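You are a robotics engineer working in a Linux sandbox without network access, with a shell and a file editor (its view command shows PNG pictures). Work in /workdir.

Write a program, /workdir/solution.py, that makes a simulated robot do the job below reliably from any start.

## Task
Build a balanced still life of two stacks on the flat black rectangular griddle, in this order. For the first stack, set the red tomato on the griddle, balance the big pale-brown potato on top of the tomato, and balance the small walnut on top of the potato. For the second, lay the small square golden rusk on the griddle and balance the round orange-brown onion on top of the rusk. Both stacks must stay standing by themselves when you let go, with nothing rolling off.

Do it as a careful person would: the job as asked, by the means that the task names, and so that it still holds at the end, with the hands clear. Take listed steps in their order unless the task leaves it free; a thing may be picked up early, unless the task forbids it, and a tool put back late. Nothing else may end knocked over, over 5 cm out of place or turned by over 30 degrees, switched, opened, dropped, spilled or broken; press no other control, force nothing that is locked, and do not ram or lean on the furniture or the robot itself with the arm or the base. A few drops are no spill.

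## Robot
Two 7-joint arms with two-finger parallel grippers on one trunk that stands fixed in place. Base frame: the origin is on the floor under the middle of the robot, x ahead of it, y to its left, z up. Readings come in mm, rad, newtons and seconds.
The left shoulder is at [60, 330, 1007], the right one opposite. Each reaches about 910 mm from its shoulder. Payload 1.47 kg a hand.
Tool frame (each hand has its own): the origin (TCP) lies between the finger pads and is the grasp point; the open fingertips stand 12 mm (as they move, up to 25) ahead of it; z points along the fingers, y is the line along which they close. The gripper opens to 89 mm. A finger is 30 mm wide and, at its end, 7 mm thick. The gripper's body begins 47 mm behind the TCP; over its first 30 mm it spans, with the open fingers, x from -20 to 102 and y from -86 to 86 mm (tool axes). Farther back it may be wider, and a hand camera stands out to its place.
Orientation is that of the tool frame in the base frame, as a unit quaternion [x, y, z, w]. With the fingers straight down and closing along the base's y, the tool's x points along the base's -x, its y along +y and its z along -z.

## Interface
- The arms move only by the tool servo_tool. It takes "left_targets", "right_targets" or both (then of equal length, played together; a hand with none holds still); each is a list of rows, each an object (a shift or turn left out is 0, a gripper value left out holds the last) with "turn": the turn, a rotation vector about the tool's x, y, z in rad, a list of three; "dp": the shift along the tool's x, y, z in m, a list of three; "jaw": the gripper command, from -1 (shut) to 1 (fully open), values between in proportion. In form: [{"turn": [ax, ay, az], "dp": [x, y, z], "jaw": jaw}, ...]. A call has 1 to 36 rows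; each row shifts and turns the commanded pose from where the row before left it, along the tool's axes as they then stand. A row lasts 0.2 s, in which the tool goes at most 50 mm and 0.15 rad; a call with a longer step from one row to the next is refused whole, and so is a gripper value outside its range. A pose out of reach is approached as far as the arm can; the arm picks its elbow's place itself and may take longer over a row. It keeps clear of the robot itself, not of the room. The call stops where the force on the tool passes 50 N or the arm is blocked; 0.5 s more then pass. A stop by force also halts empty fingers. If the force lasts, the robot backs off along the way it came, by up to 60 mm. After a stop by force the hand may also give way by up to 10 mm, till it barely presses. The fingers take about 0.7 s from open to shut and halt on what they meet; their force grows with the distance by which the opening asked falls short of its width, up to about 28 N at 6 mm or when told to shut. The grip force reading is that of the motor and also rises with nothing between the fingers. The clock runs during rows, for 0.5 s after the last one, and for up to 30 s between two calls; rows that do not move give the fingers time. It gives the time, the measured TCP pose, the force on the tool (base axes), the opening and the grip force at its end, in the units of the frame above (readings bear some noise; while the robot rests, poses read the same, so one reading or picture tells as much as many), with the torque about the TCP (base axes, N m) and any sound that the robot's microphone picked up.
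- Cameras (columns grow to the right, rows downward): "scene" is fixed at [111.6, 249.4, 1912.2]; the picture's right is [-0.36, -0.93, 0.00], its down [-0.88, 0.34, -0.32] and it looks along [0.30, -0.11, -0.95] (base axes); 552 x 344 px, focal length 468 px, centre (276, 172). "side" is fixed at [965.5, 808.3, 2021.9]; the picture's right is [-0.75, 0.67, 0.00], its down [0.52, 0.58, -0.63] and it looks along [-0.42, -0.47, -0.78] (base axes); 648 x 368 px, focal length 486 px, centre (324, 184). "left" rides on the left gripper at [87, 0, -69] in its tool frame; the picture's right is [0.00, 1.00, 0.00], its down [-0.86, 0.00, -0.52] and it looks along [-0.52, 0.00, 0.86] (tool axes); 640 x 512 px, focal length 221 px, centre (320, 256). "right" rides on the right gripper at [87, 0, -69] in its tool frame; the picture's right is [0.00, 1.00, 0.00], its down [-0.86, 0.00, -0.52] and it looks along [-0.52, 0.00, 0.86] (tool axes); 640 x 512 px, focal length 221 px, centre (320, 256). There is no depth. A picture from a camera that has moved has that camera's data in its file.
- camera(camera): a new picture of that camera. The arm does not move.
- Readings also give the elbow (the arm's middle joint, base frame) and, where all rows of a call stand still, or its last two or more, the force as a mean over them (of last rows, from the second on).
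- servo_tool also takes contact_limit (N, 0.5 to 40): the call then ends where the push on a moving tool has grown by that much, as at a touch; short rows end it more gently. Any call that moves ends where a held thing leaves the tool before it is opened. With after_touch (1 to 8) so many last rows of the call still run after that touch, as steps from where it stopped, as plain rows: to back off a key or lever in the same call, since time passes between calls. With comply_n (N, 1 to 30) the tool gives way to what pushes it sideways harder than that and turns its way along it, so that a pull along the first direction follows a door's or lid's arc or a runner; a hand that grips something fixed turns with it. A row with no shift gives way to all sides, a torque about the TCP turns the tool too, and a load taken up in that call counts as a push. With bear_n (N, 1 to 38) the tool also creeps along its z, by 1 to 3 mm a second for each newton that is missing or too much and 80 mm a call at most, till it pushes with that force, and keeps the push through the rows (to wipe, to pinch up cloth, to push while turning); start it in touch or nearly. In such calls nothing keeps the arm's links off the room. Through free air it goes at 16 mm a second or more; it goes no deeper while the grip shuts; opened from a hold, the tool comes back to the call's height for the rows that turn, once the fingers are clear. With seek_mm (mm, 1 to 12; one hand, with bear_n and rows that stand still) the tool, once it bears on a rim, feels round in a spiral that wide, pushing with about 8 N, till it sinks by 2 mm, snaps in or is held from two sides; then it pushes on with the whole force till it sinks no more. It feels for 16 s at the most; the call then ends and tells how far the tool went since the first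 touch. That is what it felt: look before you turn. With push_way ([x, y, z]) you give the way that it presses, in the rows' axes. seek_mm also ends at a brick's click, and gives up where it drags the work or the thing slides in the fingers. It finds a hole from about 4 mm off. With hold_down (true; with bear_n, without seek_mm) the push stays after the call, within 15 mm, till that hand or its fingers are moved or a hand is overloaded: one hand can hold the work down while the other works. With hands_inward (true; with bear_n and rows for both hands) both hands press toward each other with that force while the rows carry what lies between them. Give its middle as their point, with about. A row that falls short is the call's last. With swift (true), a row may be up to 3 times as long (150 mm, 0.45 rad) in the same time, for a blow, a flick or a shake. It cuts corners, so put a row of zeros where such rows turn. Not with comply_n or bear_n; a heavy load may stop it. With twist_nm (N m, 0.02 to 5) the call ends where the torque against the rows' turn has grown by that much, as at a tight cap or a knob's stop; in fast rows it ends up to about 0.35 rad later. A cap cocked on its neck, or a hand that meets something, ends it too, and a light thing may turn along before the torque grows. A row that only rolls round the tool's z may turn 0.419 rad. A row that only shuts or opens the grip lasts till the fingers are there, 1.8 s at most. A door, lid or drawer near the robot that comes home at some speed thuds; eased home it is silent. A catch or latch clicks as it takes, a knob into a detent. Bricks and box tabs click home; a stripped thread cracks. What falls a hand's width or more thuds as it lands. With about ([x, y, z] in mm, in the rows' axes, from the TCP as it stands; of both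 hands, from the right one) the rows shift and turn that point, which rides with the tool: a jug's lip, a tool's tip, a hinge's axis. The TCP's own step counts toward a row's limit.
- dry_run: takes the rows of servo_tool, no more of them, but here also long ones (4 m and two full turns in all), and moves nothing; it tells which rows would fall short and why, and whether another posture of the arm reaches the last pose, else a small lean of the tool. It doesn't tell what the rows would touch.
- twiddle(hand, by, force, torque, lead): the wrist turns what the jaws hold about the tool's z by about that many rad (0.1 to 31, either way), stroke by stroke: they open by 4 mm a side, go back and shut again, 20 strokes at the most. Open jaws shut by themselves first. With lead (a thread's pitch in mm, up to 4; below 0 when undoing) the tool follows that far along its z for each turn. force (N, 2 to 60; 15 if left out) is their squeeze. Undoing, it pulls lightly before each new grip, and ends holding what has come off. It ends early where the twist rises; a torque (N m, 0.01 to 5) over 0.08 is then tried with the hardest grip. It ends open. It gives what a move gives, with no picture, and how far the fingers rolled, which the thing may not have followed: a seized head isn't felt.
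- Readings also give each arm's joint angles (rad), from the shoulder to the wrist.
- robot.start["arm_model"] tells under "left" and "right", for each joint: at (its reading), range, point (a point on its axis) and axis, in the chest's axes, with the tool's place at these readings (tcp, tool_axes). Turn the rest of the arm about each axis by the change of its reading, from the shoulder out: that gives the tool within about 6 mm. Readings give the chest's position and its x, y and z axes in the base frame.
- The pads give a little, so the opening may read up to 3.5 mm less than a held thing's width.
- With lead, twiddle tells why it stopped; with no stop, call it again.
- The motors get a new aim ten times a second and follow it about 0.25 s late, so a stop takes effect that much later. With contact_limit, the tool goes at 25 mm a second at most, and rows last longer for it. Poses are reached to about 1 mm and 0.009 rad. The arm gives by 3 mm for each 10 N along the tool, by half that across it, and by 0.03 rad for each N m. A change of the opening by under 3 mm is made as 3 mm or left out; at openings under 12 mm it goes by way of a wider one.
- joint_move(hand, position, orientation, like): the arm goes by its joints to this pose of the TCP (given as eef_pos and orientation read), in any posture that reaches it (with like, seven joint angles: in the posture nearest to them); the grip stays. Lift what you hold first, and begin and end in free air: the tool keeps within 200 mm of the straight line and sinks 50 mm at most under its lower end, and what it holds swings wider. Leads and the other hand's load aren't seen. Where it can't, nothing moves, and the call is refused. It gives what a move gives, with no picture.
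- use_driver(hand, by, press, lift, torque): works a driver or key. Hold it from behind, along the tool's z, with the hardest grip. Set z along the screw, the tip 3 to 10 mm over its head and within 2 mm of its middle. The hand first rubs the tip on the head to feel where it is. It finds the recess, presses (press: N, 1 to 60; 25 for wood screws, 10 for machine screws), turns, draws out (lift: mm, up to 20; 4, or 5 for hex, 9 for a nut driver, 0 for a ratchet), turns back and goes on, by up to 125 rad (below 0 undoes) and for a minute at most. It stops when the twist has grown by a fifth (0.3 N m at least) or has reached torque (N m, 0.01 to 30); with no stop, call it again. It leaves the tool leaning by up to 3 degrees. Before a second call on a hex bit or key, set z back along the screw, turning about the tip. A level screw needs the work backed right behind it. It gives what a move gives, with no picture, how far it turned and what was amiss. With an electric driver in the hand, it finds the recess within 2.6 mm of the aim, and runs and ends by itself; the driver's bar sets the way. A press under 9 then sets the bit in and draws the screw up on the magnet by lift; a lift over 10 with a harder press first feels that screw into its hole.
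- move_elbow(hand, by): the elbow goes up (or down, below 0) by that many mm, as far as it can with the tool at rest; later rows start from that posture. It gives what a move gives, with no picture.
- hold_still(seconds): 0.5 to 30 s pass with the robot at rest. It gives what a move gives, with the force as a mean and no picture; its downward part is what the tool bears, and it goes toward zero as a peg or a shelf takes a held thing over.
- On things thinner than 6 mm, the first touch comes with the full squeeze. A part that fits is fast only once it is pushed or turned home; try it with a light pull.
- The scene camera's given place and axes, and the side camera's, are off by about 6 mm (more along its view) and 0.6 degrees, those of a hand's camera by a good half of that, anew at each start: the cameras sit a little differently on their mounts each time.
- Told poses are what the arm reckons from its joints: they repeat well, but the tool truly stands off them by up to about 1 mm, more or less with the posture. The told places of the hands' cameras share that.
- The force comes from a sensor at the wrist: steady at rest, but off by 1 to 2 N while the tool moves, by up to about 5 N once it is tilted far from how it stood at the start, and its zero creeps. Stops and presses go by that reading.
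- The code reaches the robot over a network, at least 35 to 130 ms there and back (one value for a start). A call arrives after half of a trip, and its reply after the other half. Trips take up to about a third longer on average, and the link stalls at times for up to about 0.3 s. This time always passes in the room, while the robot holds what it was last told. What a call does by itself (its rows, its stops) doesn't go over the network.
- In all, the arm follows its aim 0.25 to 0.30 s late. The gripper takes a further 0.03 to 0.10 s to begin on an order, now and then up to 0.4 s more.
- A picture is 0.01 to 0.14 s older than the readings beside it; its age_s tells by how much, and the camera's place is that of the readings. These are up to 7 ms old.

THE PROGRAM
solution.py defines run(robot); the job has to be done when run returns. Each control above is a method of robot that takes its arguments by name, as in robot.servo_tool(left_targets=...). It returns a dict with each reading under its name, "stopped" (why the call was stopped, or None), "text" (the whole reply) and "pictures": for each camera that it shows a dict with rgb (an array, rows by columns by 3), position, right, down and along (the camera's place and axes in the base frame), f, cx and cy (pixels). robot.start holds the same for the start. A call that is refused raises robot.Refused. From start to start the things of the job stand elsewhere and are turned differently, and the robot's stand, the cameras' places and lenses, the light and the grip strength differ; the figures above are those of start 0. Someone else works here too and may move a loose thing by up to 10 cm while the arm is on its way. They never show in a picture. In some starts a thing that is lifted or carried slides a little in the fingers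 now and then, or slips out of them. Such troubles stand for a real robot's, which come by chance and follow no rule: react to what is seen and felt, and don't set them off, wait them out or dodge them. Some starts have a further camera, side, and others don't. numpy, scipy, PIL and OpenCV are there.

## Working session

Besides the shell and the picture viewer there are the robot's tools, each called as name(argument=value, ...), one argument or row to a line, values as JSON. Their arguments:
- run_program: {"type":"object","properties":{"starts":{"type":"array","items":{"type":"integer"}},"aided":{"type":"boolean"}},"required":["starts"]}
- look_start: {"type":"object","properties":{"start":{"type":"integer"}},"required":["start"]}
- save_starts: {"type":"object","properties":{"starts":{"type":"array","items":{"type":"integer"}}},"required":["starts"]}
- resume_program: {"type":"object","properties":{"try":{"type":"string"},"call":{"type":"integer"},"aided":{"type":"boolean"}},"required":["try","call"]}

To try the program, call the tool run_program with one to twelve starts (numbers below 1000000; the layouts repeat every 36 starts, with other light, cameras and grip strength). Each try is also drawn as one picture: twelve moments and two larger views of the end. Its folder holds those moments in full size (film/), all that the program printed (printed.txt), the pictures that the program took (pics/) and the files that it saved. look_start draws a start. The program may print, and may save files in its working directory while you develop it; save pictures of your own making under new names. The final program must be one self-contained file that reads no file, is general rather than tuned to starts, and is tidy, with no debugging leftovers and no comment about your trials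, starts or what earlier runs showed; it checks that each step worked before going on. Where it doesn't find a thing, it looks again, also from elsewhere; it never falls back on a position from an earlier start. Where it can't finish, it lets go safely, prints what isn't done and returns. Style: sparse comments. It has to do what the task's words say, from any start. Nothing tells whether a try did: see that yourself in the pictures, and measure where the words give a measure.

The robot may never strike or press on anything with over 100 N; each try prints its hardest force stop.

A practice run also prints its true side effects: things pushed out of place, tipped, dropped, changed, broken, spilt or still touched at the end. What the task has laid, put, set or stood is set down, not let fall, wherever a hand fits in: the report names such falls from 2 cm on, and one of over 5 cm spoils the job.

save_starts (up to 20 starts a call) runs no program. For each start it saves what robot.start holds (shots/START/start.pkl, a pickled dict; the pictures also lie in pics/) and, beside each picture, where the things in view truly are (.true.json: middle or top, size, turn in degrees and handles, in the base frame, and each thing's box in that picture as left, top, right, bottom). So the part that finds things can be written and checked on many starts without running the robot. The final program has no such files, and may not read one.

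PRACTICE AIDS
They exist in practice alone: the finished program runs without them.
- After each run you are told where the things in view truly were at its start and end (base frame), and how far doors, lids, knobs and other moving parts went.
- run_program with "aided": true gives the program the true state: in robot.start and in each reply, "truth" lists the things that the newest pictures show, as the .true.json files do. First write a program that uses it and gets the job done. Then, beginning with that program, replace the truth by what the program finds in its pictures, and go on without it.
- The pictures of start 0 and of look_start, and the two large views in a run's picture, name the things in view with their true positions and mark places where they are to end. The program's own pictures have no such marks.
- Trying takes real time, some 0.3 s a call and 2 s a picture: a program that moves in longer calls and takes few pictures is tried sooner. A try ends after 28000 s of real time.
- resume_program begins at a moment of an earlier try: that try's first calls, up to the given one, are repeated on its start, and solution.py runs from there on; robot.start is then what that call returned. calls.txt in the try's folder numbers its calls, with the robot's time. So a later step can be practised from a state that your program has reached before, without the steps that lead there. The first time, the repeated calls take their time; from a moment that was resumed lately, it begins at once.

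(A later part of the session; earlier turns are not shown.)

```bash
cd /workdir/dev; ls; wc -l src/*; cat src/a_head.py; cat src/c_arm.py
```

```text
build.sh
colours.py
common.py
drop.py
drv.py
e1.py
e2.py
e3.py
fit1.py
fit2.py
fit3.py
flip.py
joint0.pkl
joint1.pkl
left0.png
left1.png
left2.png
lib0.py
m3.py
m4.py
m5.py
m6.py
m7.py
m8.py
mkthings.py
model.py
model2.py
onion.npy
onion_dbg.png
onion_m.npy
onion_m0.npy
onion_nh.pkl
onion_tracks.pkl
onion_tracks2.pkl
potato.npy
potato_dbg.png
potato_m.npy
potato_m0.npy
potato_tracks.pkl
potato_tracks2.pkl
probe1.py
prog.py
rl.py
rusk.npy
rusk_dbg.png
rusk_m.npy
rusk_nh.pkl
rusk_tracks.pkl
rusk_tracks2.pkl
scene0.png
scene1.png
scene2.png
sil.py
src
src_016
src_017
src_019
stays16.pkl
sub.py
t_all.py
t_blob.py
t_draw.py
t_find.py
t_grid.py
t_grid2.py
t_ih.py
t_j6.py
t_map.py
t_plan.py
t_rel.py
t_room.py
t_rt.py
t_sweep.py
t_tall.py
t_tl.py
t_van.py
t_wal.py
tom0.pkl
tomato.npy
tomato_dbg.png
tomato_m.npy
tomato_m0.npy
tomato_tracks.pkl
tomato_tracks2.pkl
v.png
v15.py
v25.py
walnut.npy
walnut_dbg.png
walnut_m.npy
walnut_m0.npy
walnut_nh.pkl
walnut_tracks.pkl
walnut_tracks2.pkl
x1.py
x2.py
x3.py
x4.py
x5.py
x_lib.py
  134 src/a_head.py
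  121 src/b_things.py
  178 src/c_arm.py
   88 src/d_view.py
  102 src/e_find.py
  147 src/f_fit.py
  182 src/g_room.py
  245 src/h_plan.py
  524 src/i_job.py
 1721 total
"""Builds two balanced stacks on the griddle: tomato, potato, walnut; then rusk, onion.

Lengths are in mm and angles in rad. A frame is a place with a rotation matrix.
"""
from contextlib import suppress
from dataclasses import dataclass, field, replace
from functools import lru_cache
from itertools import combinations, product

import cv2
import numpy as np
from scipy import ndimage
from scipy.spatial import ConvexHull
from scipy.spatial.transform import Rotation

UP = np.array([0.0, 0.0, 1.0])
CORNERS = np.array(list(np.ndindex(2, 2, 2)))
FINGERS_DOWN = np.diag([1.0, -1.0, -1.0])
CAMERA_IN_TOOL = np.array([87.0, 0.0, -69.0])
FULL_GAP = 88.8
LENS_SPREAD = np.array([2.5, 2.5, 3.0, 0.007, 0.007, 0.007, 0.3])
LOOSE = (15.0, 15.0, 15.0, 0.15, 0.15, 0.15)
SPIN_LIMIT = 2.45
WRIST_REACH = (215.0, 628.0)
GRIP_TILTS = (-0.6, -0.3, 0.0, 0.25, 0.45, 0.6, 0.75, 0.9)
ROUGH_ROLLS = (0.0, -0.4, 0.4)
ROUGH_HOLDS = ((0.0, 0.0), (0.0, 6.0), (8.0, 3.0), (-8.0, 3.0))
GRIDDLE = np.array([420.0, 200.0, 22.0])
GRIDDLE_FLOOR = 4.0
MARGIN = 2.5
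TRIES = 12


class Setback(Exception):
    """A step did not work out; the job goes on from a fresh look."""


TROUBLES = (Setback, ValueError, LookupError, cv2.error)


# ---------------------------------------------------------------- geometry

def unit(v):
    return v / np.linalg.norm(v, axis=-1, keepdims=True)


def wrap(angle):
    return (angle + np.pi) % (2 * np.pi) - np.pi


def heading(v):
    return np.arctan2(v[1], v[0])


def level(angle):
    return np.array([np.cos(angle), np.sin(angle), 0.0])


def directions(count):
    z = 1 - (2 * np.arange(count) + 1) / count
    angle = np.arange(count) * np.pi * (3 - np.sqrt(5))
    return np.c_[np.sqrt(1 - z ** 2) * np.cos(angle), np.sqrt(1 - z ** 2) * np.sin(angle), z]


def turned(vector):
    return cv2.Rodrigues(np.asarray(vector, float))[0]


def yawed(angle):
    return turned(UP * angle)


def turn_of(rot):
    return Rotation.from_matrix(rot).as_rotvec()


def angle_between(a, b):
    return np.arccos(np.clip(a @ b, -1, 1))


def swing(a, b):
    """Rotation vector of the shortest turn from direction a to direction b."""
    axis = np.cross(a, b)
    sine = np.linalg.norm(axis)
    return axis / sine * np.arctan2(sine, a @ b) if sine > 1e-9 else np.zeros(3)


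def tool_axes(yaw, tilt=0.0):
    """Camera side toward yaw; a positive tilt points the fingers that way, camera on top."""
    return yawed(yaw) @ turned([0, -tilt, 0]) @ FINGERS_DOWN


def fingertip(gap):
    """How far the fingertips stand ahead of the TCP; they swing on 55 mm links."""
    return np.sqrt(55.0 ** 2 - (gap / 2 - 9.0) ** 2) - 30.0


@dataclass
class Frame:
    pos: np.ndarray = field(default_factory=lambda: np.zeros(3))
    rot: np.ndarray = field(default_factory=lambda: np.eye(3))

    def __matmul__(self, other):
        return Frame(self.pos + self.rot @ other.pos, self.rot @ other.rot)

    def inverse(self):
        return Frame(-self.rot.T @ self.pos, self.rot.T)

    def to_outer(self, points):
        return points @ self.rot.T + self.pos

    def to_inner(self, points):
        return (points - self.pos) @ self.rot

    def shifted(self, by):
        return Frame(self.pos + by, self.rot)

    def at_height(self, z):
        return Frame(np.r_[self.pos[:2], z], self.rot)

    def moved(self, x=0.0, z=0.0):
        return self.shifted(self.rot @ [x, 0.0, z])

    def nudged(self, step):
        return Frame(self.pos + step[:3], turned(step[3:]) @ self.rot)

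    def apart(self, other):
        return np.linalg.norm(self.pos - other.pos), np.linalg.norm(turn_of(self.rot.T @ other.rot))

    @property
    def yaw(self):
        return heading(turned(swing(self.rot[:, 2], UP)) @ self.rot[:, 0])


# ---------------------------------------------------------------- arms

class Arm:
    """One arm: its kinematics, its moves and its camera."""

    def __init__(self, robot, side):
        self.robot, self.side, self.reply = robot, side, robot.start
        model = robot.start["arm_model"][side]
        chest = Frame(np.array(robot.start["chest position"]), np.array(robot.start["chest axes"]).T)
        self.zero, self.limits = np.array(model["at"]), np.array(model["range"])
        self.pivots = chest.to_outer(np.array(model["point"]))
        self.axes = unit(np.array(model["axis"]) @ chest.rot.T)
        self.tool_at_zero = Frame(chest.to_outer(np.array(model["tcp"])), self.tool.rot)
        self.shoulder = self.pivots[0]
        self.roll_sign = -np.sign(self.axes[6] @ self.tool.rot[:, 2])
        self.aim = self.tool
        self.lens_error = np.zeros(7)

    def reading(self, name):
        return np.array(self.reply[f"{self.side}_{name}"], float)

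    @property
    def tool(self):
        return Frame(self.reading("eef_pos"), Rotation.from_quat(self.reading("orientation")).as_matrix())

    @property
    def gap(self):
        return float(self.reading("finger_gap"))

    @property
    def gripping(self):
        return self.reading("gripper_force") > 1.5 and self.gap > 12

    def forward(self, joints):
        moved, pivots, axes = Frame(), [], []
        for pivot, axis, angle in zip(self.pivots, self.axes, joints - self.zero):
            pivots.append(moved.to_outer(pivot))
            axes.append(moved.rot @ axis)
            rot = turned(axis * angle)
            moved = moved @ Frame(pivot - rot @ pivot, rot)
        return moved @ self.tool_at_zero, np.array(pivots), np.array(axes)

    def bearing(self, pos):
        return heading(pos - self.shoulder)

    def split(self, frame):
        """The tool's lean from the vertical, and its spin away from 'camera outward'."""
        lean = swing(-UP, frame.rot[:, 2])
        return lean, wrap(heading(turned(-lean) @ frame.rot[:, 0]) - self.bearing(frame.pos))

    def wrist(self, frame):
        """Where the wrist joint stands for that tool frame, near enough for planning."""
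        axis = frame.rot[:, 2]
        flange = frame.pos - 247.0 * axis
        out = level(self.bearing(flange)) + 0.3 * UP * np.linalg.norm(axis[:2])
        return flange - 76.0 * unit(out - axis * (out @ axis))

    def strain(self, frame):
        """How awkward that tool frame is for the arm; infinite where it is out of reach."""
        span = self.wrist(frame) - self.shoulder
        length = np.linalg.norm(span)
        lean, spin = self.split(frame)
        radius = min(np.linalg.norm((frame.moved(z=z).pos - self.shoulder)[:2]) for z in (0, -247))
        margin = min(length - WRIST_REACH[0], WRIST_REACH[1] - length, radius - 175)
        if margin < 0 or abs(spin) > SPIN_LIMIT:
            return np.inf
        return 0.2 * spin ** 2 + 1.5 * np.linalg.norm(lean) + max(0.0, 1 - margin / 30)

    def reaches(self, frame):
        return self.strain(frame) < np.inf

    def within_reach(self, frame):
        """The frame, drawn in or pushed out on its level till the arm can take it."""
        out = level(self.bearing(frame.pos))
        shifted = (frame.shifted(out * by) for by in sorted(range(-300, 200, 10), key=abs))
        return next(filter(self.reaches, shifted), frame)

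    def elbow(self, wrist):
        span = wrist - self.shoulder
        length = np.linalg.norm(span)
        along = np.clip((298.0 ** 2 - 351.0 ** 2 + length ** 2) / (2 * length), -298, 298)
        way = span / length
        return self.shoulder + along * way + np.sqrt(298.0 ** 2 - along ** 2) * unit(UP - way * way[2])

    def posture(self, frame):
        """Joint angles for that tool frame with the elbow straight up."""
        joints = np.array([self.axes[0, 2] * self.bearing(frame.pos), 0, 0, 1.5, 0, 1.5,
                           self.roll_sign * self.split(frame)[1]])
        free = [0, 1, 3, 4, 5, 6]
        for _ in range(30):
            tool, pivots, axes = self.forward(joints)
            miss = np.r_[(frame.pos - tool.pos) / 300, turn_of(frame.rot @ tool.rot.T)]
            slope = np.c_[np.cross(axes, tool.pos - pivots) / 300, axes].T[:, free]
            joints[free] += np.clip(np.linalg.solve(slope.T @ slope + 1e-3 * np.eye(6), slope.T @ miss), -0.3, 0.3)
        return np.clip(joints, *self.limits.T)

    def between(self, start, goal, shares, spin=None):
        """Frames on the straight way, the spin staying inside the last joint's range."""
        (lean0, spin0), (lean1, spin1) = self.split(start), self.split(goal)
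        if spin is not None:
            spin0 = spin + wrap(spin0 - spin)
        frames = []
        for s in shares:
            pos = start.pos + s * (goal.pos - start.pos)
            yaw = self.bearing(pos) + spin0 + s * (spin1 - spin0)
            frames.append(Frame(pos, turned(lean0 + s * (lean1 - lean0)) @ tool_axes(yaw)))
        return frames

    def take(self, reply):
        self.reply = reply
        offset, angle = self.aim.apart(self.tool)
        if reply["stopped"] or offset > 2.5 or angle > 0.02:
            self.aim = self.tool
        return not reply["stopped"]

    def play(self, rows, **options):
        for first in range(0, len(rows), 36):
            reply = self.robot.servo_tool(**{f"{self.side}_targets": rows[first:first + 36]}, **options)
            if reply["stopped"]:
                break
        return self.take(reply)

    def move(self, goal, step=45.0, gap=None, rest=1, **options):
        """An eased straight move; tells whether the tool arrived."""
        spin = self.roll_sign * self.reading("joint angles")[6]
        probe = [self.aim] + self.between(self.aim, goal, np.linspace(0, 1, 9)[1:], spin)
        length, angle = np.sum([a.apart(b) for a, b in zip(probe, probe[1:])], axis=0)
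        count = max(1, int(np.ceil(1.3 * max(length / step, angle / min(0.13, step / 200)))))
        while True:
            t = np.arange(1, count + 1) / count
            frames = [self.aim] + self.between(self.aim, goal, t - np.sin(2 * np.pi * t) * 0.04, spin)
            steps = [a.inverse() @ b for a, b in zip(frames, frames[1:])]
            if all(s.apart(Frame())[0] < 49 and s.apart(Frame())[1] < 0.147 for s in steps):
                break
            count += 1
        rows = [{"dp": (s.pos / 1000).tolist(), "turn": turn_of(s.rot).tolist()} for s in steps]
        if gap is not None:
            rows[0]["jaw"] = self.jaw(gap)
        self.aim = goal
        unhindered = self.play(rows + [{}] * rest, **options)
        offset, angle = goal.apart(self.tool)
        return unhindered and offset < 4 and angle < 0.04

    def sink(self, by):
        """A short step straight down; gives the mean upward force after it."""
        self.aim = self.aim.shifted(-UP * by)
        self.play([{"dp": (-self.aim.rot[2] * by / 1000).tolist()}] + [{}] * 3)
        return self.reply.get(f"{self.side}_mean force", self.reading("contact_force"))[2]

    def move_by_joints(self, goal):
        """Also brings the elbow up and the last joint away from its ends."""
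        with suppress(self.robot.Refused):
            self.take(self.robot.joint_move(
                hand=self.side, position=goal.pos.tolist(), like=self.posture(goal).tolist(),
                orientation=Rotation.from_matrix(goal.rot).as_quat().tolist()))
        return goal.apart(self.tool)[0] < 10 or self.move(goal)

    def raise_elbow(self):
        """The servo lets the elbow drift sideways and down; this brings it back on top."""
        wrist = self.forward(self.reading("joint angles"))[1][5]
        sag = self.elbow(wrist)[2] - self.reading("elbow")[2]
        if sag > 15:
            with suppress(self.robot.Refused):
                self.take(self.robot.move_elbow(hand=self.side, by=float(sag)))

    @staticmethod
    def jaw(gap):
        return float(np.clip(2 * gap / FULL_GAP - 1, -1, 1))

    def set_gap(self, gap, step=3.2):
        count = max(1, int(abs(gap - self.gap) / step))
        gaps = np.linspace(self.gap, gap, count + 1)[1:]
        self.play([{"jaw": self.jaw(g)} for g in gaps] + [{}] * 3)

    def look(self):
        return View(self.robot.camera(camera=self.side)["pictures"][self.side], self)
```

```bash
cd /workdir/dev; cat src/h_plan.py
```

```text
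# ---------------------------------------------------------------- planning

@dataclass
class Grip:
    rot: np.ndarray        # the tool's axes
    hold: tuple            # how far off the middle along the tool's x, and how much shallower than usual
    spare: float           # how much wider than the thing the fingers open
    underside: np.ndarray = None

    def on(self, thing, frame, ground):
        """The tool frame for this grip, the width between the pads, and how much wider the thing is beyond."""
        rot = self.rot
        body = frame.to_outer(np.vstack([thing.shape, thing.skin]))
        lowest = ground + 4.0 + abs(rot[2, :2]) @ [15.5, (np.ptp(body @ rot[:, 1]) + self.spare) / 2 + 7]
        centre = frame.to_outer(thing.mass_centre) + self.hold[0] * rot[:, 0]
        # Slanting fingers take a low thing nearer their lower edge, so that the tips get past its middle.
        lack = max(0.0, lowest - 5.0 * rot[2, 2] - centre[2])
        if abs(rot[2, 0]) > 0.1 and not self.hold[0]:
            centre += np.clip(lack / rot[2, 0], -6, 6) * rot[:, 0]
        local = (body - centre) @ rot
        band = local[abs(local[:, 0]) < 15]
        past = min((centre[2] - lowest) / -rot[2, 2], max(9.0, 0.2 * thing.width) - self.hold[1])
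        between = np.append(band[band[:, 2] < past - 1, 1], 0.0)
        width = np.ptp(between)
        tool = Frame(centre + rot @ [0, between.min() + width / 2, past - fingertip(width)], rot)
        return tool, width, np.ptp(band[:, 1]) - width


def resting_frame(load, point, normal, yaw):
    """The load's frame when it rests on that flat with its centre of mass right above the point."""
    thing = load.thing
    rot = turned(swing(UP, normal)) @ yawed(yaw) @ turned(swing(load.underside, -UP))
    height = -((thing.shape - thing.mass_centre) @ rot.T @ normal).min() / normal[2]
    return Frame(point + UP * height - rot @ thing.mass_centre, rot)


def staging(tool):
    """Beside and above the tool frame, so that the camera sees past the load."""
    return tool.shifted(35.0 * UP - 55.0 * level(heading(tool.rot[:, 0])))


def cheapest(options, extra_cost, limit=np.inf):
    """The best of (cost, option) pairs; the slow extra cost is worked out only where it can matter."""
    best = None
    for cost, option in sorted(options, key=lambda pair: pair[0]):
        if cost >= limit:
            break
        cost += extra_cost(option, limit - cost)
        if cost < limit:
            limit, best = cost, option
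    return (np.inf if best is None else limit), best


class Planner:
    """Chooses grips, places, ways and points of view."""

    def __init__(self, room):
        self.room, self.arm, self.failed, self.tilted = room, room.arm, [], []

    def strain(self, tool):
        tried = sum(distance < 90 and angle < 0.3 for distance, angle in map(tool.apart, self.failed))
        return self.arm.strain(tool) + 4.0 * tried

    def crowding(self, tools, gap, points, margin=MARGIN):
        if not all(map(self.arm.reaches, tools)):
            return np.inf
        least = min(self.room.clearance(tool, gap, points) for tool in tools)
        return (max(0.0, 24 - least) / 8) ** 2 if least > margin else np.inf

    def free_spot(self, thing, remote=False):
        """A flat on the griddle far from its rim and from everything else; handy, or else out of the way."""
        grid = np.array(list(product(range(-150, 151, 10), range(-40, 41, 10), [GRIDDLE_FLOOR])))
        spots = self.room.griddle.to_outer(grid)
        reach, leeway = (750, 90) if remote else (350, 170)
        cost = (np.maximum(abs(grid[:, 0]) - 110, 0) / 20) ** 2 + (grid[:, 1] / 30) ** 2
        cost += ((np.linalg.norm(spots - self.arm.shoulder, axis=1) - reach) / leeway) ** 2
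        neighbours = [(track.frame.pos[None], 175 if self.room.on_griddle(track.frame.pos) else 130)
                      for other, track in self.room.tracks.items() if other is not thing]
        for points, berth in neighbours + [(self.room.tall, 130)]:
            distance = np.linalg.norm(spots[:, None, :2] - points[:, :2], axis=2).min(1, initial=berth)
            cost += ((berth - distance) / 30) ** 2 + (np.maximum(berth - distance - 85, 0) / 5) ** 2
        return spots[cost.argmin()], UP

    def goal_cost(self, thing, goal, on_base):
        """A top on a base should be level; a slope below should let the next thing be held from either side."""
        if not thing.seats or thing.lean(goal) > 0.3:
            return 0.0
        slope = thing.top(goal)[1] * [1, 1, 0]
        if on_base:
            return (np.linalg.norm(slope) / 0.06) ** 2
        return (slope @ level(self.arm.bearing(goal.pos) - 0.5) / 0.1) ** 2

    def best_yaw(self, load, flat, base, start, limit=np.inf):
        """The cost and the turn with which to set the load down on that flat."""
        hand = box_corners(hand_boxes(load.gap + 12))
        points, options = self.room.obstacles(load.thing, base), []
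        for yaw in np.arange(24) * np.pi / 12:
            goal = resting_frame(load, *flat, yaw)
            tool = goal @ load.grip.inverse()
            if tool.to_outer(hand)[..., 2].min() > flat[0][2] + (-3.0 if base else 1.5):
                cost = self.strain(tool) + self.goal_cost(load.thing, goal, base) + 0.15 * start.apart(tool)[1]
                options.append((cost, (yaw, tool)))
            elif not base:
                break

        def extra_cost(option, _):
            tool = option[1]
            return self.crowding([tool, tool.moved(z=-70), staging(tool)], load.gap + 16, points)

        cost, best = cheapest(options, extra_cost, limit)
        return cost, best and best[0]

    def futile(self, thing, down, underside):
        """How often the thing has been turned at least that far that way, and has rolled back."""
        ways = [way for other, old, way in self.tilted if other is thing and old @ down > 0.97]
        turn = angle_between(down, underside)
        return sum(turn + angle_between(underside, way) < angle_between(down, way) + 0.15 for way in ways)

    def grasp(self, thing, flat, base, rough=False, margin=MARGIN):
        """A grip from which the thing can also be set down well, or None.

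        A rough grip may be wide, askew or off centre, and may turn the thing only part of the way onto a foot.
        """
        frame, points = self.room.tracks[thing].frame, self.room.obstacles(thing)
        body, ground = frame.to_outer(thing.shape), self.room.ground(frame.pos)
        yaws = np.radians(np.arange(360))
        widths = np.array([np.ptp(body @ level(yaw + np.pi / 2)) for yaw in yaws])
        narrower = np.minimum(np.roll(widths, 6), np.roll(widths, -6))
        twisting = (widths - narrower).clip(0) + (widths - widths.min()) / 8
        styles = product(ROUGH_ROLLS, ROUGH_HOLDS, [11]) if rough else product([0], [(0, 0)], [16, 10])
        options = []
        for (roll, *style), k, tilt in product(styles, (widths.argmin() + np.arange(0, 360, 10)) % 360, GRIP_TILTS):
            grip = Grip(tool_axes(yaws[k], tilt) @ turned([roll, 0, 0]), *style)
            tool, width, bulge = grip.on(thing, frame, ground)
            if bulge < 1.2 and width < (FULL_GAP - 10 if rough else widths.min() + 11):
                cost = self.strain(tool) + 2 * twisting[k] + (16 - grip.spare) / 4 + np.hypot(*grip.hold) / 4
                options.append((cost + 2 * abs(roll), (grip, tool, width)))
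        turns = [(left * (12 + 24 * self.futile(thing, -frame.rot[2], way)), way)
                 for left, way in thing.undersides(frame, rough)]

        def extra_cost(option, limit):
            grip, tool, width = option
            cost = self.crowding([tool.moved(z=z) for z in (0, -35, -75)], width + grip.spare, points, margin)

            def landing_cost(underside, left):
                load = Load(thing, tool.inverse() @ frame, underside, width)
                return self.best_yaw(load, flat, base, tool, left)[0]

            landing, grip.underside = cheapest(turns, landing_cost, limit - cost) if cost < limit else (0.0, None)
            return cost + landing

        best = cheapest(options, extra_cost)[1]
        if best and rough:
            self.tilted.append((thing, -frame.rot[2], best[0].underside))
        return best and best[0]

    def lift(self, load):
        """Where to lift the load to: straight up, or aslant if something hangs over it."""
        start, points = self.arm.aim, self.room.obstacles()
        ways = [(0.0, 30 * UP), (0.5, 30 * start.rot[:, 2] / start.rot[2, 2])]
        ways += [(1.0, 30 * UP + 25 * level(k * np.pi / 4)) for k in range(8)]

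        def extra_cost(way, _):
            tools = [start.shifted(share * way) for share in (0.25, 0.5, 0.75, 1.0)]
            lacks = [max(0.0, 12 - self.room.clearance(tool, load.gap, points, load)) for tool in tools]
            return np.sum(np.square(lacks)) / 30 + 9 * (not self.arm.reaches(tools[-1]))

        return start.shifted(cheapest(ways, extra_cost)[1])

    def route(self, goal, gap, load):
        """A low way to the goal that keeps clear, or at least does not close in on anything."""
        points, start = self.room.obstacles(), self.arm.aim
        ends = [(end.pos, self.room.clearance(end, gap, points, load) - 1) for end in (start, goal)]
        low, high = sorted([start.pos[2], goal.pos[2]])
        options = [((high - low) / 2 if load else 0.0, [start, goal])]
        for height in np.arange(low + 10, self.room.floor + 400, 15):
            corners = [self.arm.within_reach(end.at_height(height)) for end in (start, goal) if height > end.pos[2]]
            if height > high:
                options.append((height - low, [start, *corners, goal]))
            elif start.pos[2] < height:
                for share in (0.0, 0.6, 0.85) if load else (0.0,):
                    via = [self.arm.between(start, goal, [share])[0].at_height(height)] if share else []
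                    mean = height - low + (1 - share) * (high - height) / 2 * bool(load)
                    options.append((mean + 5, [start, *corners, *filter(self.arm.reaches, via), goal]))
            elif height > high - 40:
                options.append((height - low, [start, *corners, goal]))

        def extra_cost(way, limit):
            cost = 0.0
            for a, b in zip(way, way[1:]):
                distance, angle = a.apart(b)
                for tool in self.arm.between(a, b, np.linspace(0, 1, int(distance / 18 + angle / 0.13) + 3)):
                    wanted = min(28, *(least + 0.15 * np.linalg.norm(tool.pos - pos) for pos, least in ends))
                    lack = (wanted - self.room.clearance(tool, gap, points, load)) / max(wanted, 4)
                    cost = max(cost, 12 * max(0.0, lack) ** 2 if lack < 0.7 else np.inf)
                    if cost >= limit:
                        return np.inf
            return cost

        best = cheapest([(height / (30 if load else 250), way) for height, way in options], extra_cost)[1]
        if best is None:
            raise Setback("there is no clear way")
        return best[1:]

    def vantage(self, thing, place, slant, earlier, load):
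        """A clear tool frame from which the place is seen at about that slant, and unlike before."""
        options, points = [], self.room.obstacles()
        outward = self.arm.bearing(place)
        for spin, tilt, down, right, distance in product(np.arange(-2, 2.1, 0.5), (-0.4, 0, 0.35, 0.65, 0.9),
                                                         (0.0,) if load else (0.0, 0.5), (-0.55, 0, 0.55), (165, 250)):
            rot = tool_axes(outward + spin, tilt)
            sight = rot @ unit(np.array([-down, right, 1.0]))
            tool = Frame(place - distance * sight - rot @ CAMERA_IN_TOOL, rot)
            if tool.pos[2] > self.room.floor + 90 + 15 * bool(load):
                cramped = max(0.0, 115 - (self.arm.wrist(tool) - self.arm.shoulder) @ level(outward))
                cost = (3 * abs(np.arccos(-sight[2]) - slant) + 0.2 * self.strain(tool) + distance / 120
                        + 0.3 * self.arm.aim.apart(tool)[1] + 0.3 * abs(right) + cramped / 25)
                for view in earlier:
                    cost += 1.5 * max(0.0, sight @ unit(place - view.eye)) ** 4 + np.sum(view.tool.rot * rot) / 6
                options.append((cost, tool))

        def extra_cost(tool, _):
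            if self.room.clearance(tool, FULL_GAP, points, load) < 28:
                return np.inf
            return 2.0 * self.room.hidden(thing, place, tool.to_outer(CAMERA_IN_TOOL))

        best = cheapest(options, extra_cost)[1]
        if best is None:
            raise Setback(f"there is no way to look at the {thing.name}")
        return best

    def overhead(self, place, height, least_tilt=0.0):
        """A tool frame high above the counter that has the place in its picture."""
        out = level(self.arm.bearing(place))
        place = place + out * max(0.0, 260 - (place - self.arm.shoulder) @ out)
        for tilt in np.arange(least_tilt, 0.95, 0.05):
            rot = tool_axes(heading(out), tilt)
            sight = rot @ unit(np.array([-0.1, 0, 1]))
            eye = place + sight * (place[2] - self.room.floor - height) / -sight[2]
            tool = Frame(eye - rot @ CAMERA_IN_TOOL, rot)
            if np.linalg.norm(self.arm.wrist(tool) - self.arm.shoulder) < WRIST_REACH[1]:
                break
        return self.arm.within_reach(tool)
```

```bash
cd /workdir/dev; sed -n 1,290p src/i_job.py
```

```text
# ---------------------------------------------------------------- the job

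def park(arm, tilt=0.45):
    """Out of the way beside the shoulder, with the camera on the counter."""
    if arm.tool.pos[2] < arm.shoulder[2] + 200:
        arm.move(arm.within_reach(arm.aim.at_height(arm.shoulder[2] + 220)))
    side = np.sign(arm.shoulder[1])
    arm.move_by_joints(Frame(arm.shoulder + [200, 130 * side, 250], tool_axes(-0.3 * side, tilt)))


class Job:
    def __init__(self, robot):
        self.robot, self.things = robot, make_things()
        self.arms = {side: Arm(robot, side) for side in ("left", "right")}
        self.arm = self.room = self.plan = self.load = self.stretch = self.fresh = None
        self.set_down, self.lost, self.tumbled, self.seen = set(), set(), set(), []
        self.tries = dict.fromkeys(self.things, 0)

    # ------------------------------------------------------------ getting to know the counter

    def scene(self):
        return View(self.robot.camera(camera="scene")["pictures"]["scene"])

    def first_look(self):
        """Finds roughly where the things are, and takes the arm that reaches them best."""
        views = [View(picture, self.arms.get(name)) for name, picture in self.robot.start["pictures"].items()]
        for tilt in (0.45, 0.85, 0.1):
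            for arm in self.arms.values():
                park(arm, tilt)
            views += [self.scene()] + [arm.look() for arm in self.arms.values()]
            blobs = gather_blobs(self.things, views)
            floor = counter_height(blobs)
            places = list(likeliest_places(blobs, floor).values()) if floor else []
            if len(places) == len(self.things):
                break
        if len(places) < 2:
            raise Setback("the things are not to be seen")
        places = np.array(places) * [1, 1, 0] + UP * floor
        self.arm = min(self.arms.values(), key=lambda arm: np.linalg.norm(places - arm.shoulder, axis=1).max())
        self.room = Room(self.arm, floor)
        self.plan = Planner(self.room)
        distances = np.linalg.norm(places - self.arm.shoulder, axis=1)
        farther = distances > (distances.min() + distances.max()) / 2
        self.stretch = np.array([places[~farther].mean(0), places[farther].mean(0)])
        if np.linalg.norm(self.stretch[1] - self.stretch[0]) < 300:
            out = level(self.arm.bearing(places.mean(0)))
            self.stretch = self.arm.shoulder * [1, 1, 0] + UP * floor + np.outer([260, 760], out)

    def sweep(self, shares, sideways=45.0):
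        """Pictures from high up, in a zigzag from the near things toward the far ones."""
        near, far = self.stretch
        across, views = np.cross(UP, unit(far - near)), []
        for k, share in enumerate(shares):
            place = near + share * (far - near) + across * sideways * (-1) ** k
            self.travel(self.plan.overhead(place, 390 + 40 * (k // 2 % 2), max(0.0, 0.45 * share)))
            views.append(self.arm.look())
        return views

    def survey(self):
        """Finds the things, the griddle and the obstacles, and calibrates the hand's camera."""
        room = self.room
        self.arm.move_by_joints(self.plan.overhead(self.stretch[0], 420))
        views = self.sweep(np.linspace(-0.05, 1.4, 15))
        blobs = gather_blobs(self.things, views)
        room.floor = counter_height(blobs) or room.floor
        places = likeliest_places(blobs, room.floor)
        room.tracks = {thing: Track(thing, Frame(place), LOOSE) for thing, place in places.items()}
        for thing, place in places.items():
            outlines = self.outlines(thing, Frame(place), views, 20)
            room.tracks[thing] = upright_pose(thing, place, outlines, 30)
        room.tracks = {thing: track for thing, track in room.tracks.items() if track.error < 3.5}
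        if len(room.tracks) < 2:
            raise Setback("the things are not to be made out")
        self.seen = list(room.tracks.values())
        self.settle_levels()
        room.tall = tall_points(views, room.floor, room.food_or_robot)
        room.griddle = find_griddle(views, room.floor, self.stretch.mean(0))

        first = min(self.seen, key=lambda track: self.things.index(track.thing))
        close = list(self.views_of(first.thing, first.frame.pos, 0.75, 5))
        for track in self.seen:
            track.outlines += self.outlines(track.thing, track.frame, close, 10)
            track.fit()
        self.settle_levels()
        room.griddle = find_griddle(views, room.floor, self.stretch.mean(0))

    def settle_levels(self):
        calibrate(self.arm, self.seen)
        self.room.floor = float(np.median([track.body[:, 2].min() for track in self.seen]))

    def in_work_area(self, place):
        ahead = (place - self.arm.shoulder) @ level(self.arm.bearing(self.stretch[1]))
        return ahead > 100 and np.linalg.norm(np.linspace(*self.stretch, 8) - place, axis=1).min() < 330

    def refind_griddle(self):
        for sideways in (45.0, 160.0):
            views = self.sweep(np.linspace(0.15, 1.05, 6), sideways)
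            self.room.griddle = find_griddle(views, self.room.floor, self.stretch.mean(0))
            if self.room.griddle:
                return
        raise Setback("the griddle is not to be seen")

    # ------------------------------------------------------------ keeping track of the things

    def others(self, thing, view):
        bodies = [track.body for other, track in self.room.tracks.items() if other not in self.lost | {thing}]
        if self.load and self.load.thing is not thing:
            bodies.append((view.tool @ self.load.grip).to_outer(self.load.thing.shape))
        return bodies

    def outlines(self, thing, frame, views, slack):
        traced = (trace(thing, view, frame, self.others(thing, view), slack) for view in views)
        return [outline for outline in traced if outline and outline.share > 0.25]

    def views_of(self, thing, place, slant, count):
        views = []
        while len(views) < count:
            self.travel(self.plan.vantage(thing, place, slant, views, self.load))
            views.append(self.arm.look())
            yield views[-1]

    def study(self, thing, frame):
        """Looks from several sides; if the thing is at about that frame, it gets a fresh track."""
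        ground, tumbled = self.room.ground(frame.pos), thing in self.tumbled
        raised = frame.to_outer(thing.shape)[:, 2].min() > ground + 14
        views, outlines = [], []
        for view in self.views_of(thing, frame.pos, 0.9 if raised or tumbled else 0.7, 6):
            views.append(view)
            outlines += self.outlines(thing, frame, [view], 20)
            if len(outlines) == (4 if tumbled and not raised else 3) or len(views) - len(outlines) == 2:
                break
        if len(outlines) < 2:
            return False
        track = Track(thing, frame, LOOSE, outlines).fit()
        outlines = self.outlines(thing, track.frame, views, 14 if tumbled else 8)
        if len(outlines) < 2:
            return False
        if raised:
            track = Track(thing, frame, LOOSE, outlines).fit()
        else:
            place = track.frame.pos * [1, 1, 0] + UP * (ground + thing.rest_height)
            track = resting_pose(thing, place, outlines, tumbled)
        if track.error > 3.0:
            return False
        self.room.tracks[thing] = track
        self.lost.discard(thing)
        self.fresh = thing
        for other, known in self.room.tracks.items():
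            near = other is not thing and np.linalg.norm(known.frame.pos - track.frame.pos) < 200
            if near and not self.covered(other) and sum(self.presence(other, view) for view in views) < 0:
                self.lost.add(other)
        return True

    def searches(self, place):
        """Ever wider looks, beginning above that place."""
        self.travel(self.plan.overhead(place * [1, 1, 0] + UP * self.room.floor, 330, 0.1))
        yield [self.arm.look()]
        yield self.sweep(np.linspace(0.0, 1.2, 5))
        yield self.sweep(np.linspace(1.2, -0.2, 8), 170.0) + [self.scene()]

    def locate(self, thing):
        """Brings the thing's track up to date, wherever it now is."""
        tracks = self.room.tracks
        last = tracks.get(thing)
        if last and (thing in self.set_down or thing not in self.lost) and self.study(thing, last.frame):
            return
        self.lost.add(thing)
        if thing in self.set_down:
            self.tumbled.add(thing)
        tried = []
        for views in self.searches(last.frame.pos if last else self.arm.tool.pos):
            known = [track for other, track in tracks.items() if other not in self.lost]
            missing = [other for other in self.things if other in self.lost or other not in tracks]
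            blobs = {other: [blob for blob in own if not any(map(blob.points_at, known))
                             and self.in_work_area(blob.on_plane(self.room.floor + other.rest_height))]
                     for other, own in gather_blobs(missing, views).items()}
            place = likeliest_places(blobs, self.room.floor, tried).get(thing)
            if place is not None:
                tracks[thing] = Track(thing, Frame(place), LOOSE)
                if self.study(thing, Frame(place)):
                    return
                tried.append(place)
        if not (last and self.study(thing, last.frame)):
            tracks.pop(thing, None)
            self.lost.discard(thing)
            self.tries[thing] += 3
            raise Setback(f"the {thing.name} is not to be seen")

    def presence(self, thing, view):
        """1 if the thing's colour shows where it is thought to be, -1 if not, 0 if that place is hidden."""
        track = self.room.tracks[thing]
        cover = view.cover([track.body])
        shown = cover & view.unhidden & (1 - view.cover(self.others(thing, view), 3))
        if shown.sum() < 0.5 * cover.sum() + 50:
            return 0
        if (shown & colour_mask(thing, view, 7.0)).sum() > 0.65 * shown.sum():
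            return 1
        return 0 if self.room.hidden(thing, track.frame.pos, view.eye) else -1

    def moved(self, thing, view):
        """Whether this close view shows that the thing has moved; else the view refines its track."""
        track = self.room.tracks[thing]
        for outline in self.outlines(thing, track.frame, [view], 8):
            probe = Track(thing, track.frame, [5, 5, 2, 0.05, 0.05, 0.05], [outline]).fit()
            if probe.error < 3.0 and probe.frame.apart(track.frame)[0] < 4:
                track.outlines.append(outline)
                track.fit((0.3, 0, 0))
                return False
        return self.presence(thing, view) != 0

    def stands(self, thing):
        track = self.room.tracks.get(thing)
        if track is None or thing in self.lost or thing not in self.set_down:
            return False
        if thing.base is None:
            return self.room.on_griddle(track.frame.pos, 45) and thing.lean(track.frame) < 0.25
        if not self.stands(thing.base):
            return False
        below = self.room.tracks[thing.base]
        return (np.linalg.norm((track.frame.pos - below.frame.pos)[:2]) < 25
                and track.body[:, 2].min() > below.body[:, 2].max() - 12)

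    def covered(self, thing):
        return any(other.base is thing and self.stands(other) for other in self.things)

    def review(self, thing):
        """Looks a stack over from that thing down, till something is found standing."""
        while thing:
            with suppress(Setback):
                self.locate(thing)
            thing = None if self.stands(thing) else thing.base

    def take_stock(self):
        """Finds whatever has gone astray, and looks at the top of each stack."""
        for thing in self.things:
            if thing in self.lost:
                with suppress(Setback):
                    self.locate(thing)
            if thing in self.lost:
                self.tries[thing] += 3
                self.lost.discard(thing)
                self.set_down.discard(thing)
        for thing in self.things:
            if self.stands(thing) and not self.covered(thing) and thing is not self.fresh:
                self.review(thing)

    # ------------------------------------------------------------ moving

    def travel(self, goal, gap=None):
        arm = self.arm
        for end in self.plan.route(goal, max(arm.gap, gap or 0.0), self.load):
            (lean0, spin0), (lean1, spin1) = arm.split(arm.aim), arm.split(end)
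            parts = int(max(abs(spin1 - spin0) / 1.2, np.linalg.norm(lean1 - lean0) / 0.7)) + 1
            for tool in arm.between(arm.aim, end, np.linspace(0, 1, parts + 1)[1:]):
                arrived = arm.move(tool, 25 if self.load else 45, gap)
                self.check_hold()
                stopped = arm.reply["stopped"]
                if not stopped:
                    arm.raise_elbow()
                if stopped or not (arrived or arm.move(tool, 20)):
                    self.plan.failed.append(goal)
                    self.unwind()
                    raise Setback(f"the arm did not get there ({stopped or 'out of reach'})")

    def unwind(self):
        """Rises clear of everything and takes the usual posture again."""
        self.back_off()
        if not self.load:
            self.arm.move(self.arm.within_reach(self.arm.aim.at_height(self.room.floor + 300)), 30)
            if self.arm.tool.pos[2] > self.room.floor + 260:
                self.arm.move_by_joints(self.plan.overhead(self.stretch[0], 420))

    def creep(self, goal):
        if not self.arm.move(goal, 15, contact_limit=4.0):
            self.plan.failed.append(goal)
            raise Setback("the hand met something")

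    def back_off(self):
        with suppress(Setback):
            self.check_hold()
        if self.arm.tool.pos[2] < self.room.floor + 170:
            tool = self.arm.aim
            self.arm.move(self.arm.within_reach(tool.shifted(15 * UP)) if self.load else tool.moved(z=-70), 20)

    def check_hold(self):
        if self.load and not self.arm.gripping:
            thing = self.hand_over()
            self.lost.add(thing)
            self.tumbled.add(thing)
            raise Setback(f"the {thing.name} slipped out of the fingers")
```

```bash
cd /workdir/dev; sed -n 290,530p src/i_job.py
```

```text
            raise Setback(f"the {thing.name} slipped out of the fingers")

    def hand_over(self):
        """From now on the load counts as set down, or else as lying on the counter below the hand."""
        load, self.load = self.load, None
        frame = self.arm.tool @ load.grip
        if load.landing:
            self.set_down.add(load.thing)
        else:
            frame.pos[2] = self.room.floor + load.thing.rest_height
        self.room.tracks[load.thing] = Track(load.thing, frame, LOOSE)
        return load.thing

    def target(self, thing):
        """The point and normal of the flat on which the thing is to rest."""
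        return thing.base.top(self.room.tracks[thing.base].frame) if thing.base else self.plan.free_spot(thing)

    def pick(self, thing, grip):
        track = self.room.tracks[thing]
        for back in (75, 40, 0):
            tool, width, _ = grip.on(thing, track.frame, self.room.ground(track.frame.pos))
            if back == 75:
                self.travel(tool.moved(z=-back), width + grip.spare)
            else:
                self.creep(tool.moved(z=-back))
            if self.moved(thing, self.arm.look()):
                self.lost.add(thing)
                raise Setback(f"the {thing.name} is no longer where it was")
        # The fingers make no step under 3 mm, so each firmer try begins a little wider.
        for squeeze in thing.squeeze + np.array([0.0, 1.2, 2.6, 4.4, 6.4]):
            if self.arm.gap < width - squeeze + 3.2:
                self.arm.set_gap(self.arm.gap + 3.3)
            self.arm.set_gap(width - squeeze)
            if self.arm.reading("gripper_force") > thing.firm:
                break
        if not self.arm.gripping:
            self.arm.set_gap(width + grip.spare)
            raise Setback(f"the fingers missed the {thing.name}")
        held = self.arm.tool.inverse() @ track.frame
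        held.pos[1] = tool.to_inner(track.frame.pos)[1]
        self.load = Load(thing, held, grip.underside, self.arm.gap)
        self.load.track = Track(thing, held, [1.5, 0.7, 1.5, 0.05, 0.06, 0.1])
        self.set_down.discard(thing)
        self.tumbled.discard(thing)
        self.fresh = None
        del self.room.tracks[thing]
        self.arm.move(self.plan.lift(self.load), 12)

    def weigh_up(self, view):
        """Measures how the load sits in the fingers; tells whether it has slid."""
        self.check_hold()
        load, thing, slid = self.load, self.load.thing, False
        for outline in self.outlines(thing, view.tool @ load.grip, [view], 15) if load.sure else []:
            own = [replace(outline, camera=replace(view.camera, told=view.tool.inverse() @ view.camera.told))]
            steady = Track(thing, load.grip, load.track.spread / (3 if load.track.outlines else 1), own).fit()
            loose = Track(thing, load.grip, [7, 1.5, 7, 0.1, 0.15, 0.15], own).fit()
            slid = loose.cost < steady.cost - 12
            if slid:
                distance, angle = loose.frame.apart(load.grip)
                load.sure = distance < 10 and angle < 0.3 and loose.error < 2.2
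                load.track = loose
            else:
                load.track.outlines = sorted(load.track.outlines, key=lambda o: o.share)[-1:] + own
                load.track.fit((0.5, 0.2, 0, 0))
            load.grip = load.track.frame
        return slid

    def touch_down(self, goal, overshoot):
        """Lowers the load in short steps till what is below takes some of its weight."""
        free = self.arm.sink(0.0)
        while self.arm.aim.pos[2] > goal.pos[2] - overshoot:
            force = self.arm.sink(2.0 if abs(self.arm.aim.pos[2] - goal.pos[2]) > 4.0 else 1.0)
            self.check_hold()
            if abs(force - free) > 0.8:
                return True
        return False

    def release(self):
        self.hand_over()
        gaps = np.minimum(self.arm.gap + np.arange(2, 17, 2), FULL_GAP)
        self.arm.play([{"jaw": self.arm.jaw(gap)} for gap in gaps] + [{}] * 8)
        self.arm.move(self.arm.aim.moved(z=-70), 14, rest=5)
        self.arm.raise_elbow()

    def lay(self):
        """Sets the load down on a free part of the griddle."""
        load = self.load
        flat = self.plan.free_spot(load.thing, load.remote)
        hanging = -(self.arm.aim @ load.grip).rot[2]
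        for load.underside in (load.underside if load.sure else hanging, hanging, load.grip.rot[2]):
            yaw = self.plan.best_yaw(load, flat, None, self.arm.aim)[1]
            if yaw is not None:
                break
        else:
            raise Setback(f"there is no room to set the {load.thing.name} down")
        goal = resting_frame(load, *flat, yaw) @ load.grip.inverse()
        self.travel(staging(goal))
        view = self.arm.look()
        if self.weigh_up(view):
            return
        if load.rounds < 3 and not rim_shows(view, self.room.griddle):
            return self.refind_griddle()
        self.travel(goal.shifted(UP * (8 if load.sure else 24)))
        load.landing = True
        if self.weigh_up(self.arm.look()):
            return
        if not self.touch_down(goal, 20):
            load.sure = False
            raise Setback("the griddle was not felt")
        if not (load.sure and load.final):
            self.tumbled.add(load.thing)
        self.release()
        self.locate(load.thing)

    def stack(self):
        """Sets the load on its base, with its centre of mass right above the seat."""
        load, thing = self.load, self.load.thing
        yaw = self.plan.best_yaw(load, self.target(thing), thing.base, self.arm.aim)[1]
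        if yaw is None:
            load.final = False
            return

        def goal():
            return resting_frame(load, *self.target(thing), yaw) @ load.grip.inverse()

        self.travel(staging(goal()))
        view = self.arm.look()
        if self.weigh_up(view):
            return
        if self.moved(thing.base, view):
            return self.review(thing.base)
        for _ in range(3):
            self.travel(goal().shifted(6.5 * UP))
            load.landing = True
            if self.weigh_up(self.arm.look()):
                return
            felt = self.touch_down(goal(), 6)
            self.weigh_up(self.arm.look())
            wanted, actual = (tool @ load.grip for tool in (goal(), self.arm.tool))
            miss = actual.to_outer(thing.mass_centre) - wanted.to_outer(thing.mass_centre)
            if felt and load.sure and np.hypot(*miss[:2]) < 2 and miss[2] < 5 and wanted.apart(actual)[1] < 0.08:
                self.release()
                return self.review(thing)
            self.arm.move(self.arm.aim.shifted(10 * UP), 8)
            if not (felt and load.sure):
                break
        load.final = False
        raise Setback(f"the {thing.name} would not come to rest in its place")

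    # ------------------------------------------------------------ the steps

    def fetch(self, thing):
        """Takes the thing up for its place; else to turn or free it; else takes a neighbour out of its way."""
        if thing is not self.fresh:
            self.locate(thing)
        if self.stands(thing) or self.lost:
            return
        frame = self.room.tracks[thing].frame
        grip = thing.lean(frame) < 0.2 and self.plan.grasp(thing, self.target(thing), thing.base)
        if grip:
            return self.pick(thing, grip)
        distances = {other: np.linalg.norm(track.frame.pos - frame.pos) for other, track in self.room.tracks.items()
                     if not self.stands(other)}
        near = [other for other in sorted(distances, key=distances.get) if distances[other] < 120]
        # Obstacles are mapped on the large side, so as a last resort the hand feels its way in.
        for margin, other in product((MARGIN, -5.0), near):
            if other is not self.fresh:
                self.locate(other)
            grip = self.plan.grasp(other, self.plan.free_spot(other, other is not thing), None, True, margin)
            if grip:
                self.pick(other, grip)
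                self.load.final, self.load.remote = False, other is not thing
                return
        self.tries[thing] += 3
        raise Setback(f"there is no room to take the {thing.name}")

    def deliver(self):
        load = self.load
        load.landing, load.rounds = False, load.rounds + 1
        load.final &= load.rounds < 5
        load.sure &= load.rounds < 8
        self.weigh_up(self.arm.look())
        if load.final and load.sure and load.thing.base and self.stands(load.thing.base):
            self.stack()
        else:
            self.lay()

    def work(self):
        checked, finished = True, False
        for _ in range(120):
            due = [thing for thing in self.things if not self.stands(thing) and self.tries[thing] < TRIES
                   and (thing.base is None or self.stands(thing.base))]
            try:
                if self.room.griddle is None:
                    self.refind_griddle()
                elif self.load:
                    self.deliver()
                elif self.lost or not checked:
                    self.take_stock()
                    checked = True
                elif due:
                    self.tries[due[0]] += 1
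                    self.fetch(due[0])
                    finished = False
                elif finished:
                    return
                else:
                    finished, checked = True, False
            except (*TROUBLES, self.robot.Refused) as setback:
                print(f"Setback: {setback}")
                checked, self.fresh = False, None
                self.back_off()

    def withdraw(self):
        if self.load:
            above = self.plan.free_spot(self.load.thing)[0] + 90 * UP
            self.travel(Frame(above, self.arm.aim.rot))
            self.touch_down(self.arm.aim.shifted(-90 * UP), 0)
            self.release()
        self.travel(self.plan.overhead(self.stretch[0], 420))


def run(robot):
    job = Job(robot)
    for _ in range(2):
        try:
            job.first_look()
            job.survey()
            job.work()
            job.withdraw()
            break
        except (*TROUBLES, robot.Refused) as setback:
            print(f"Setback: {setback}")
    undone = [thing.name for thing in job.things if not (job.room and job.stands(thing))]
    print("Not in place: " + ", ".join(undone) if undone else "Both stacks stand.")
```

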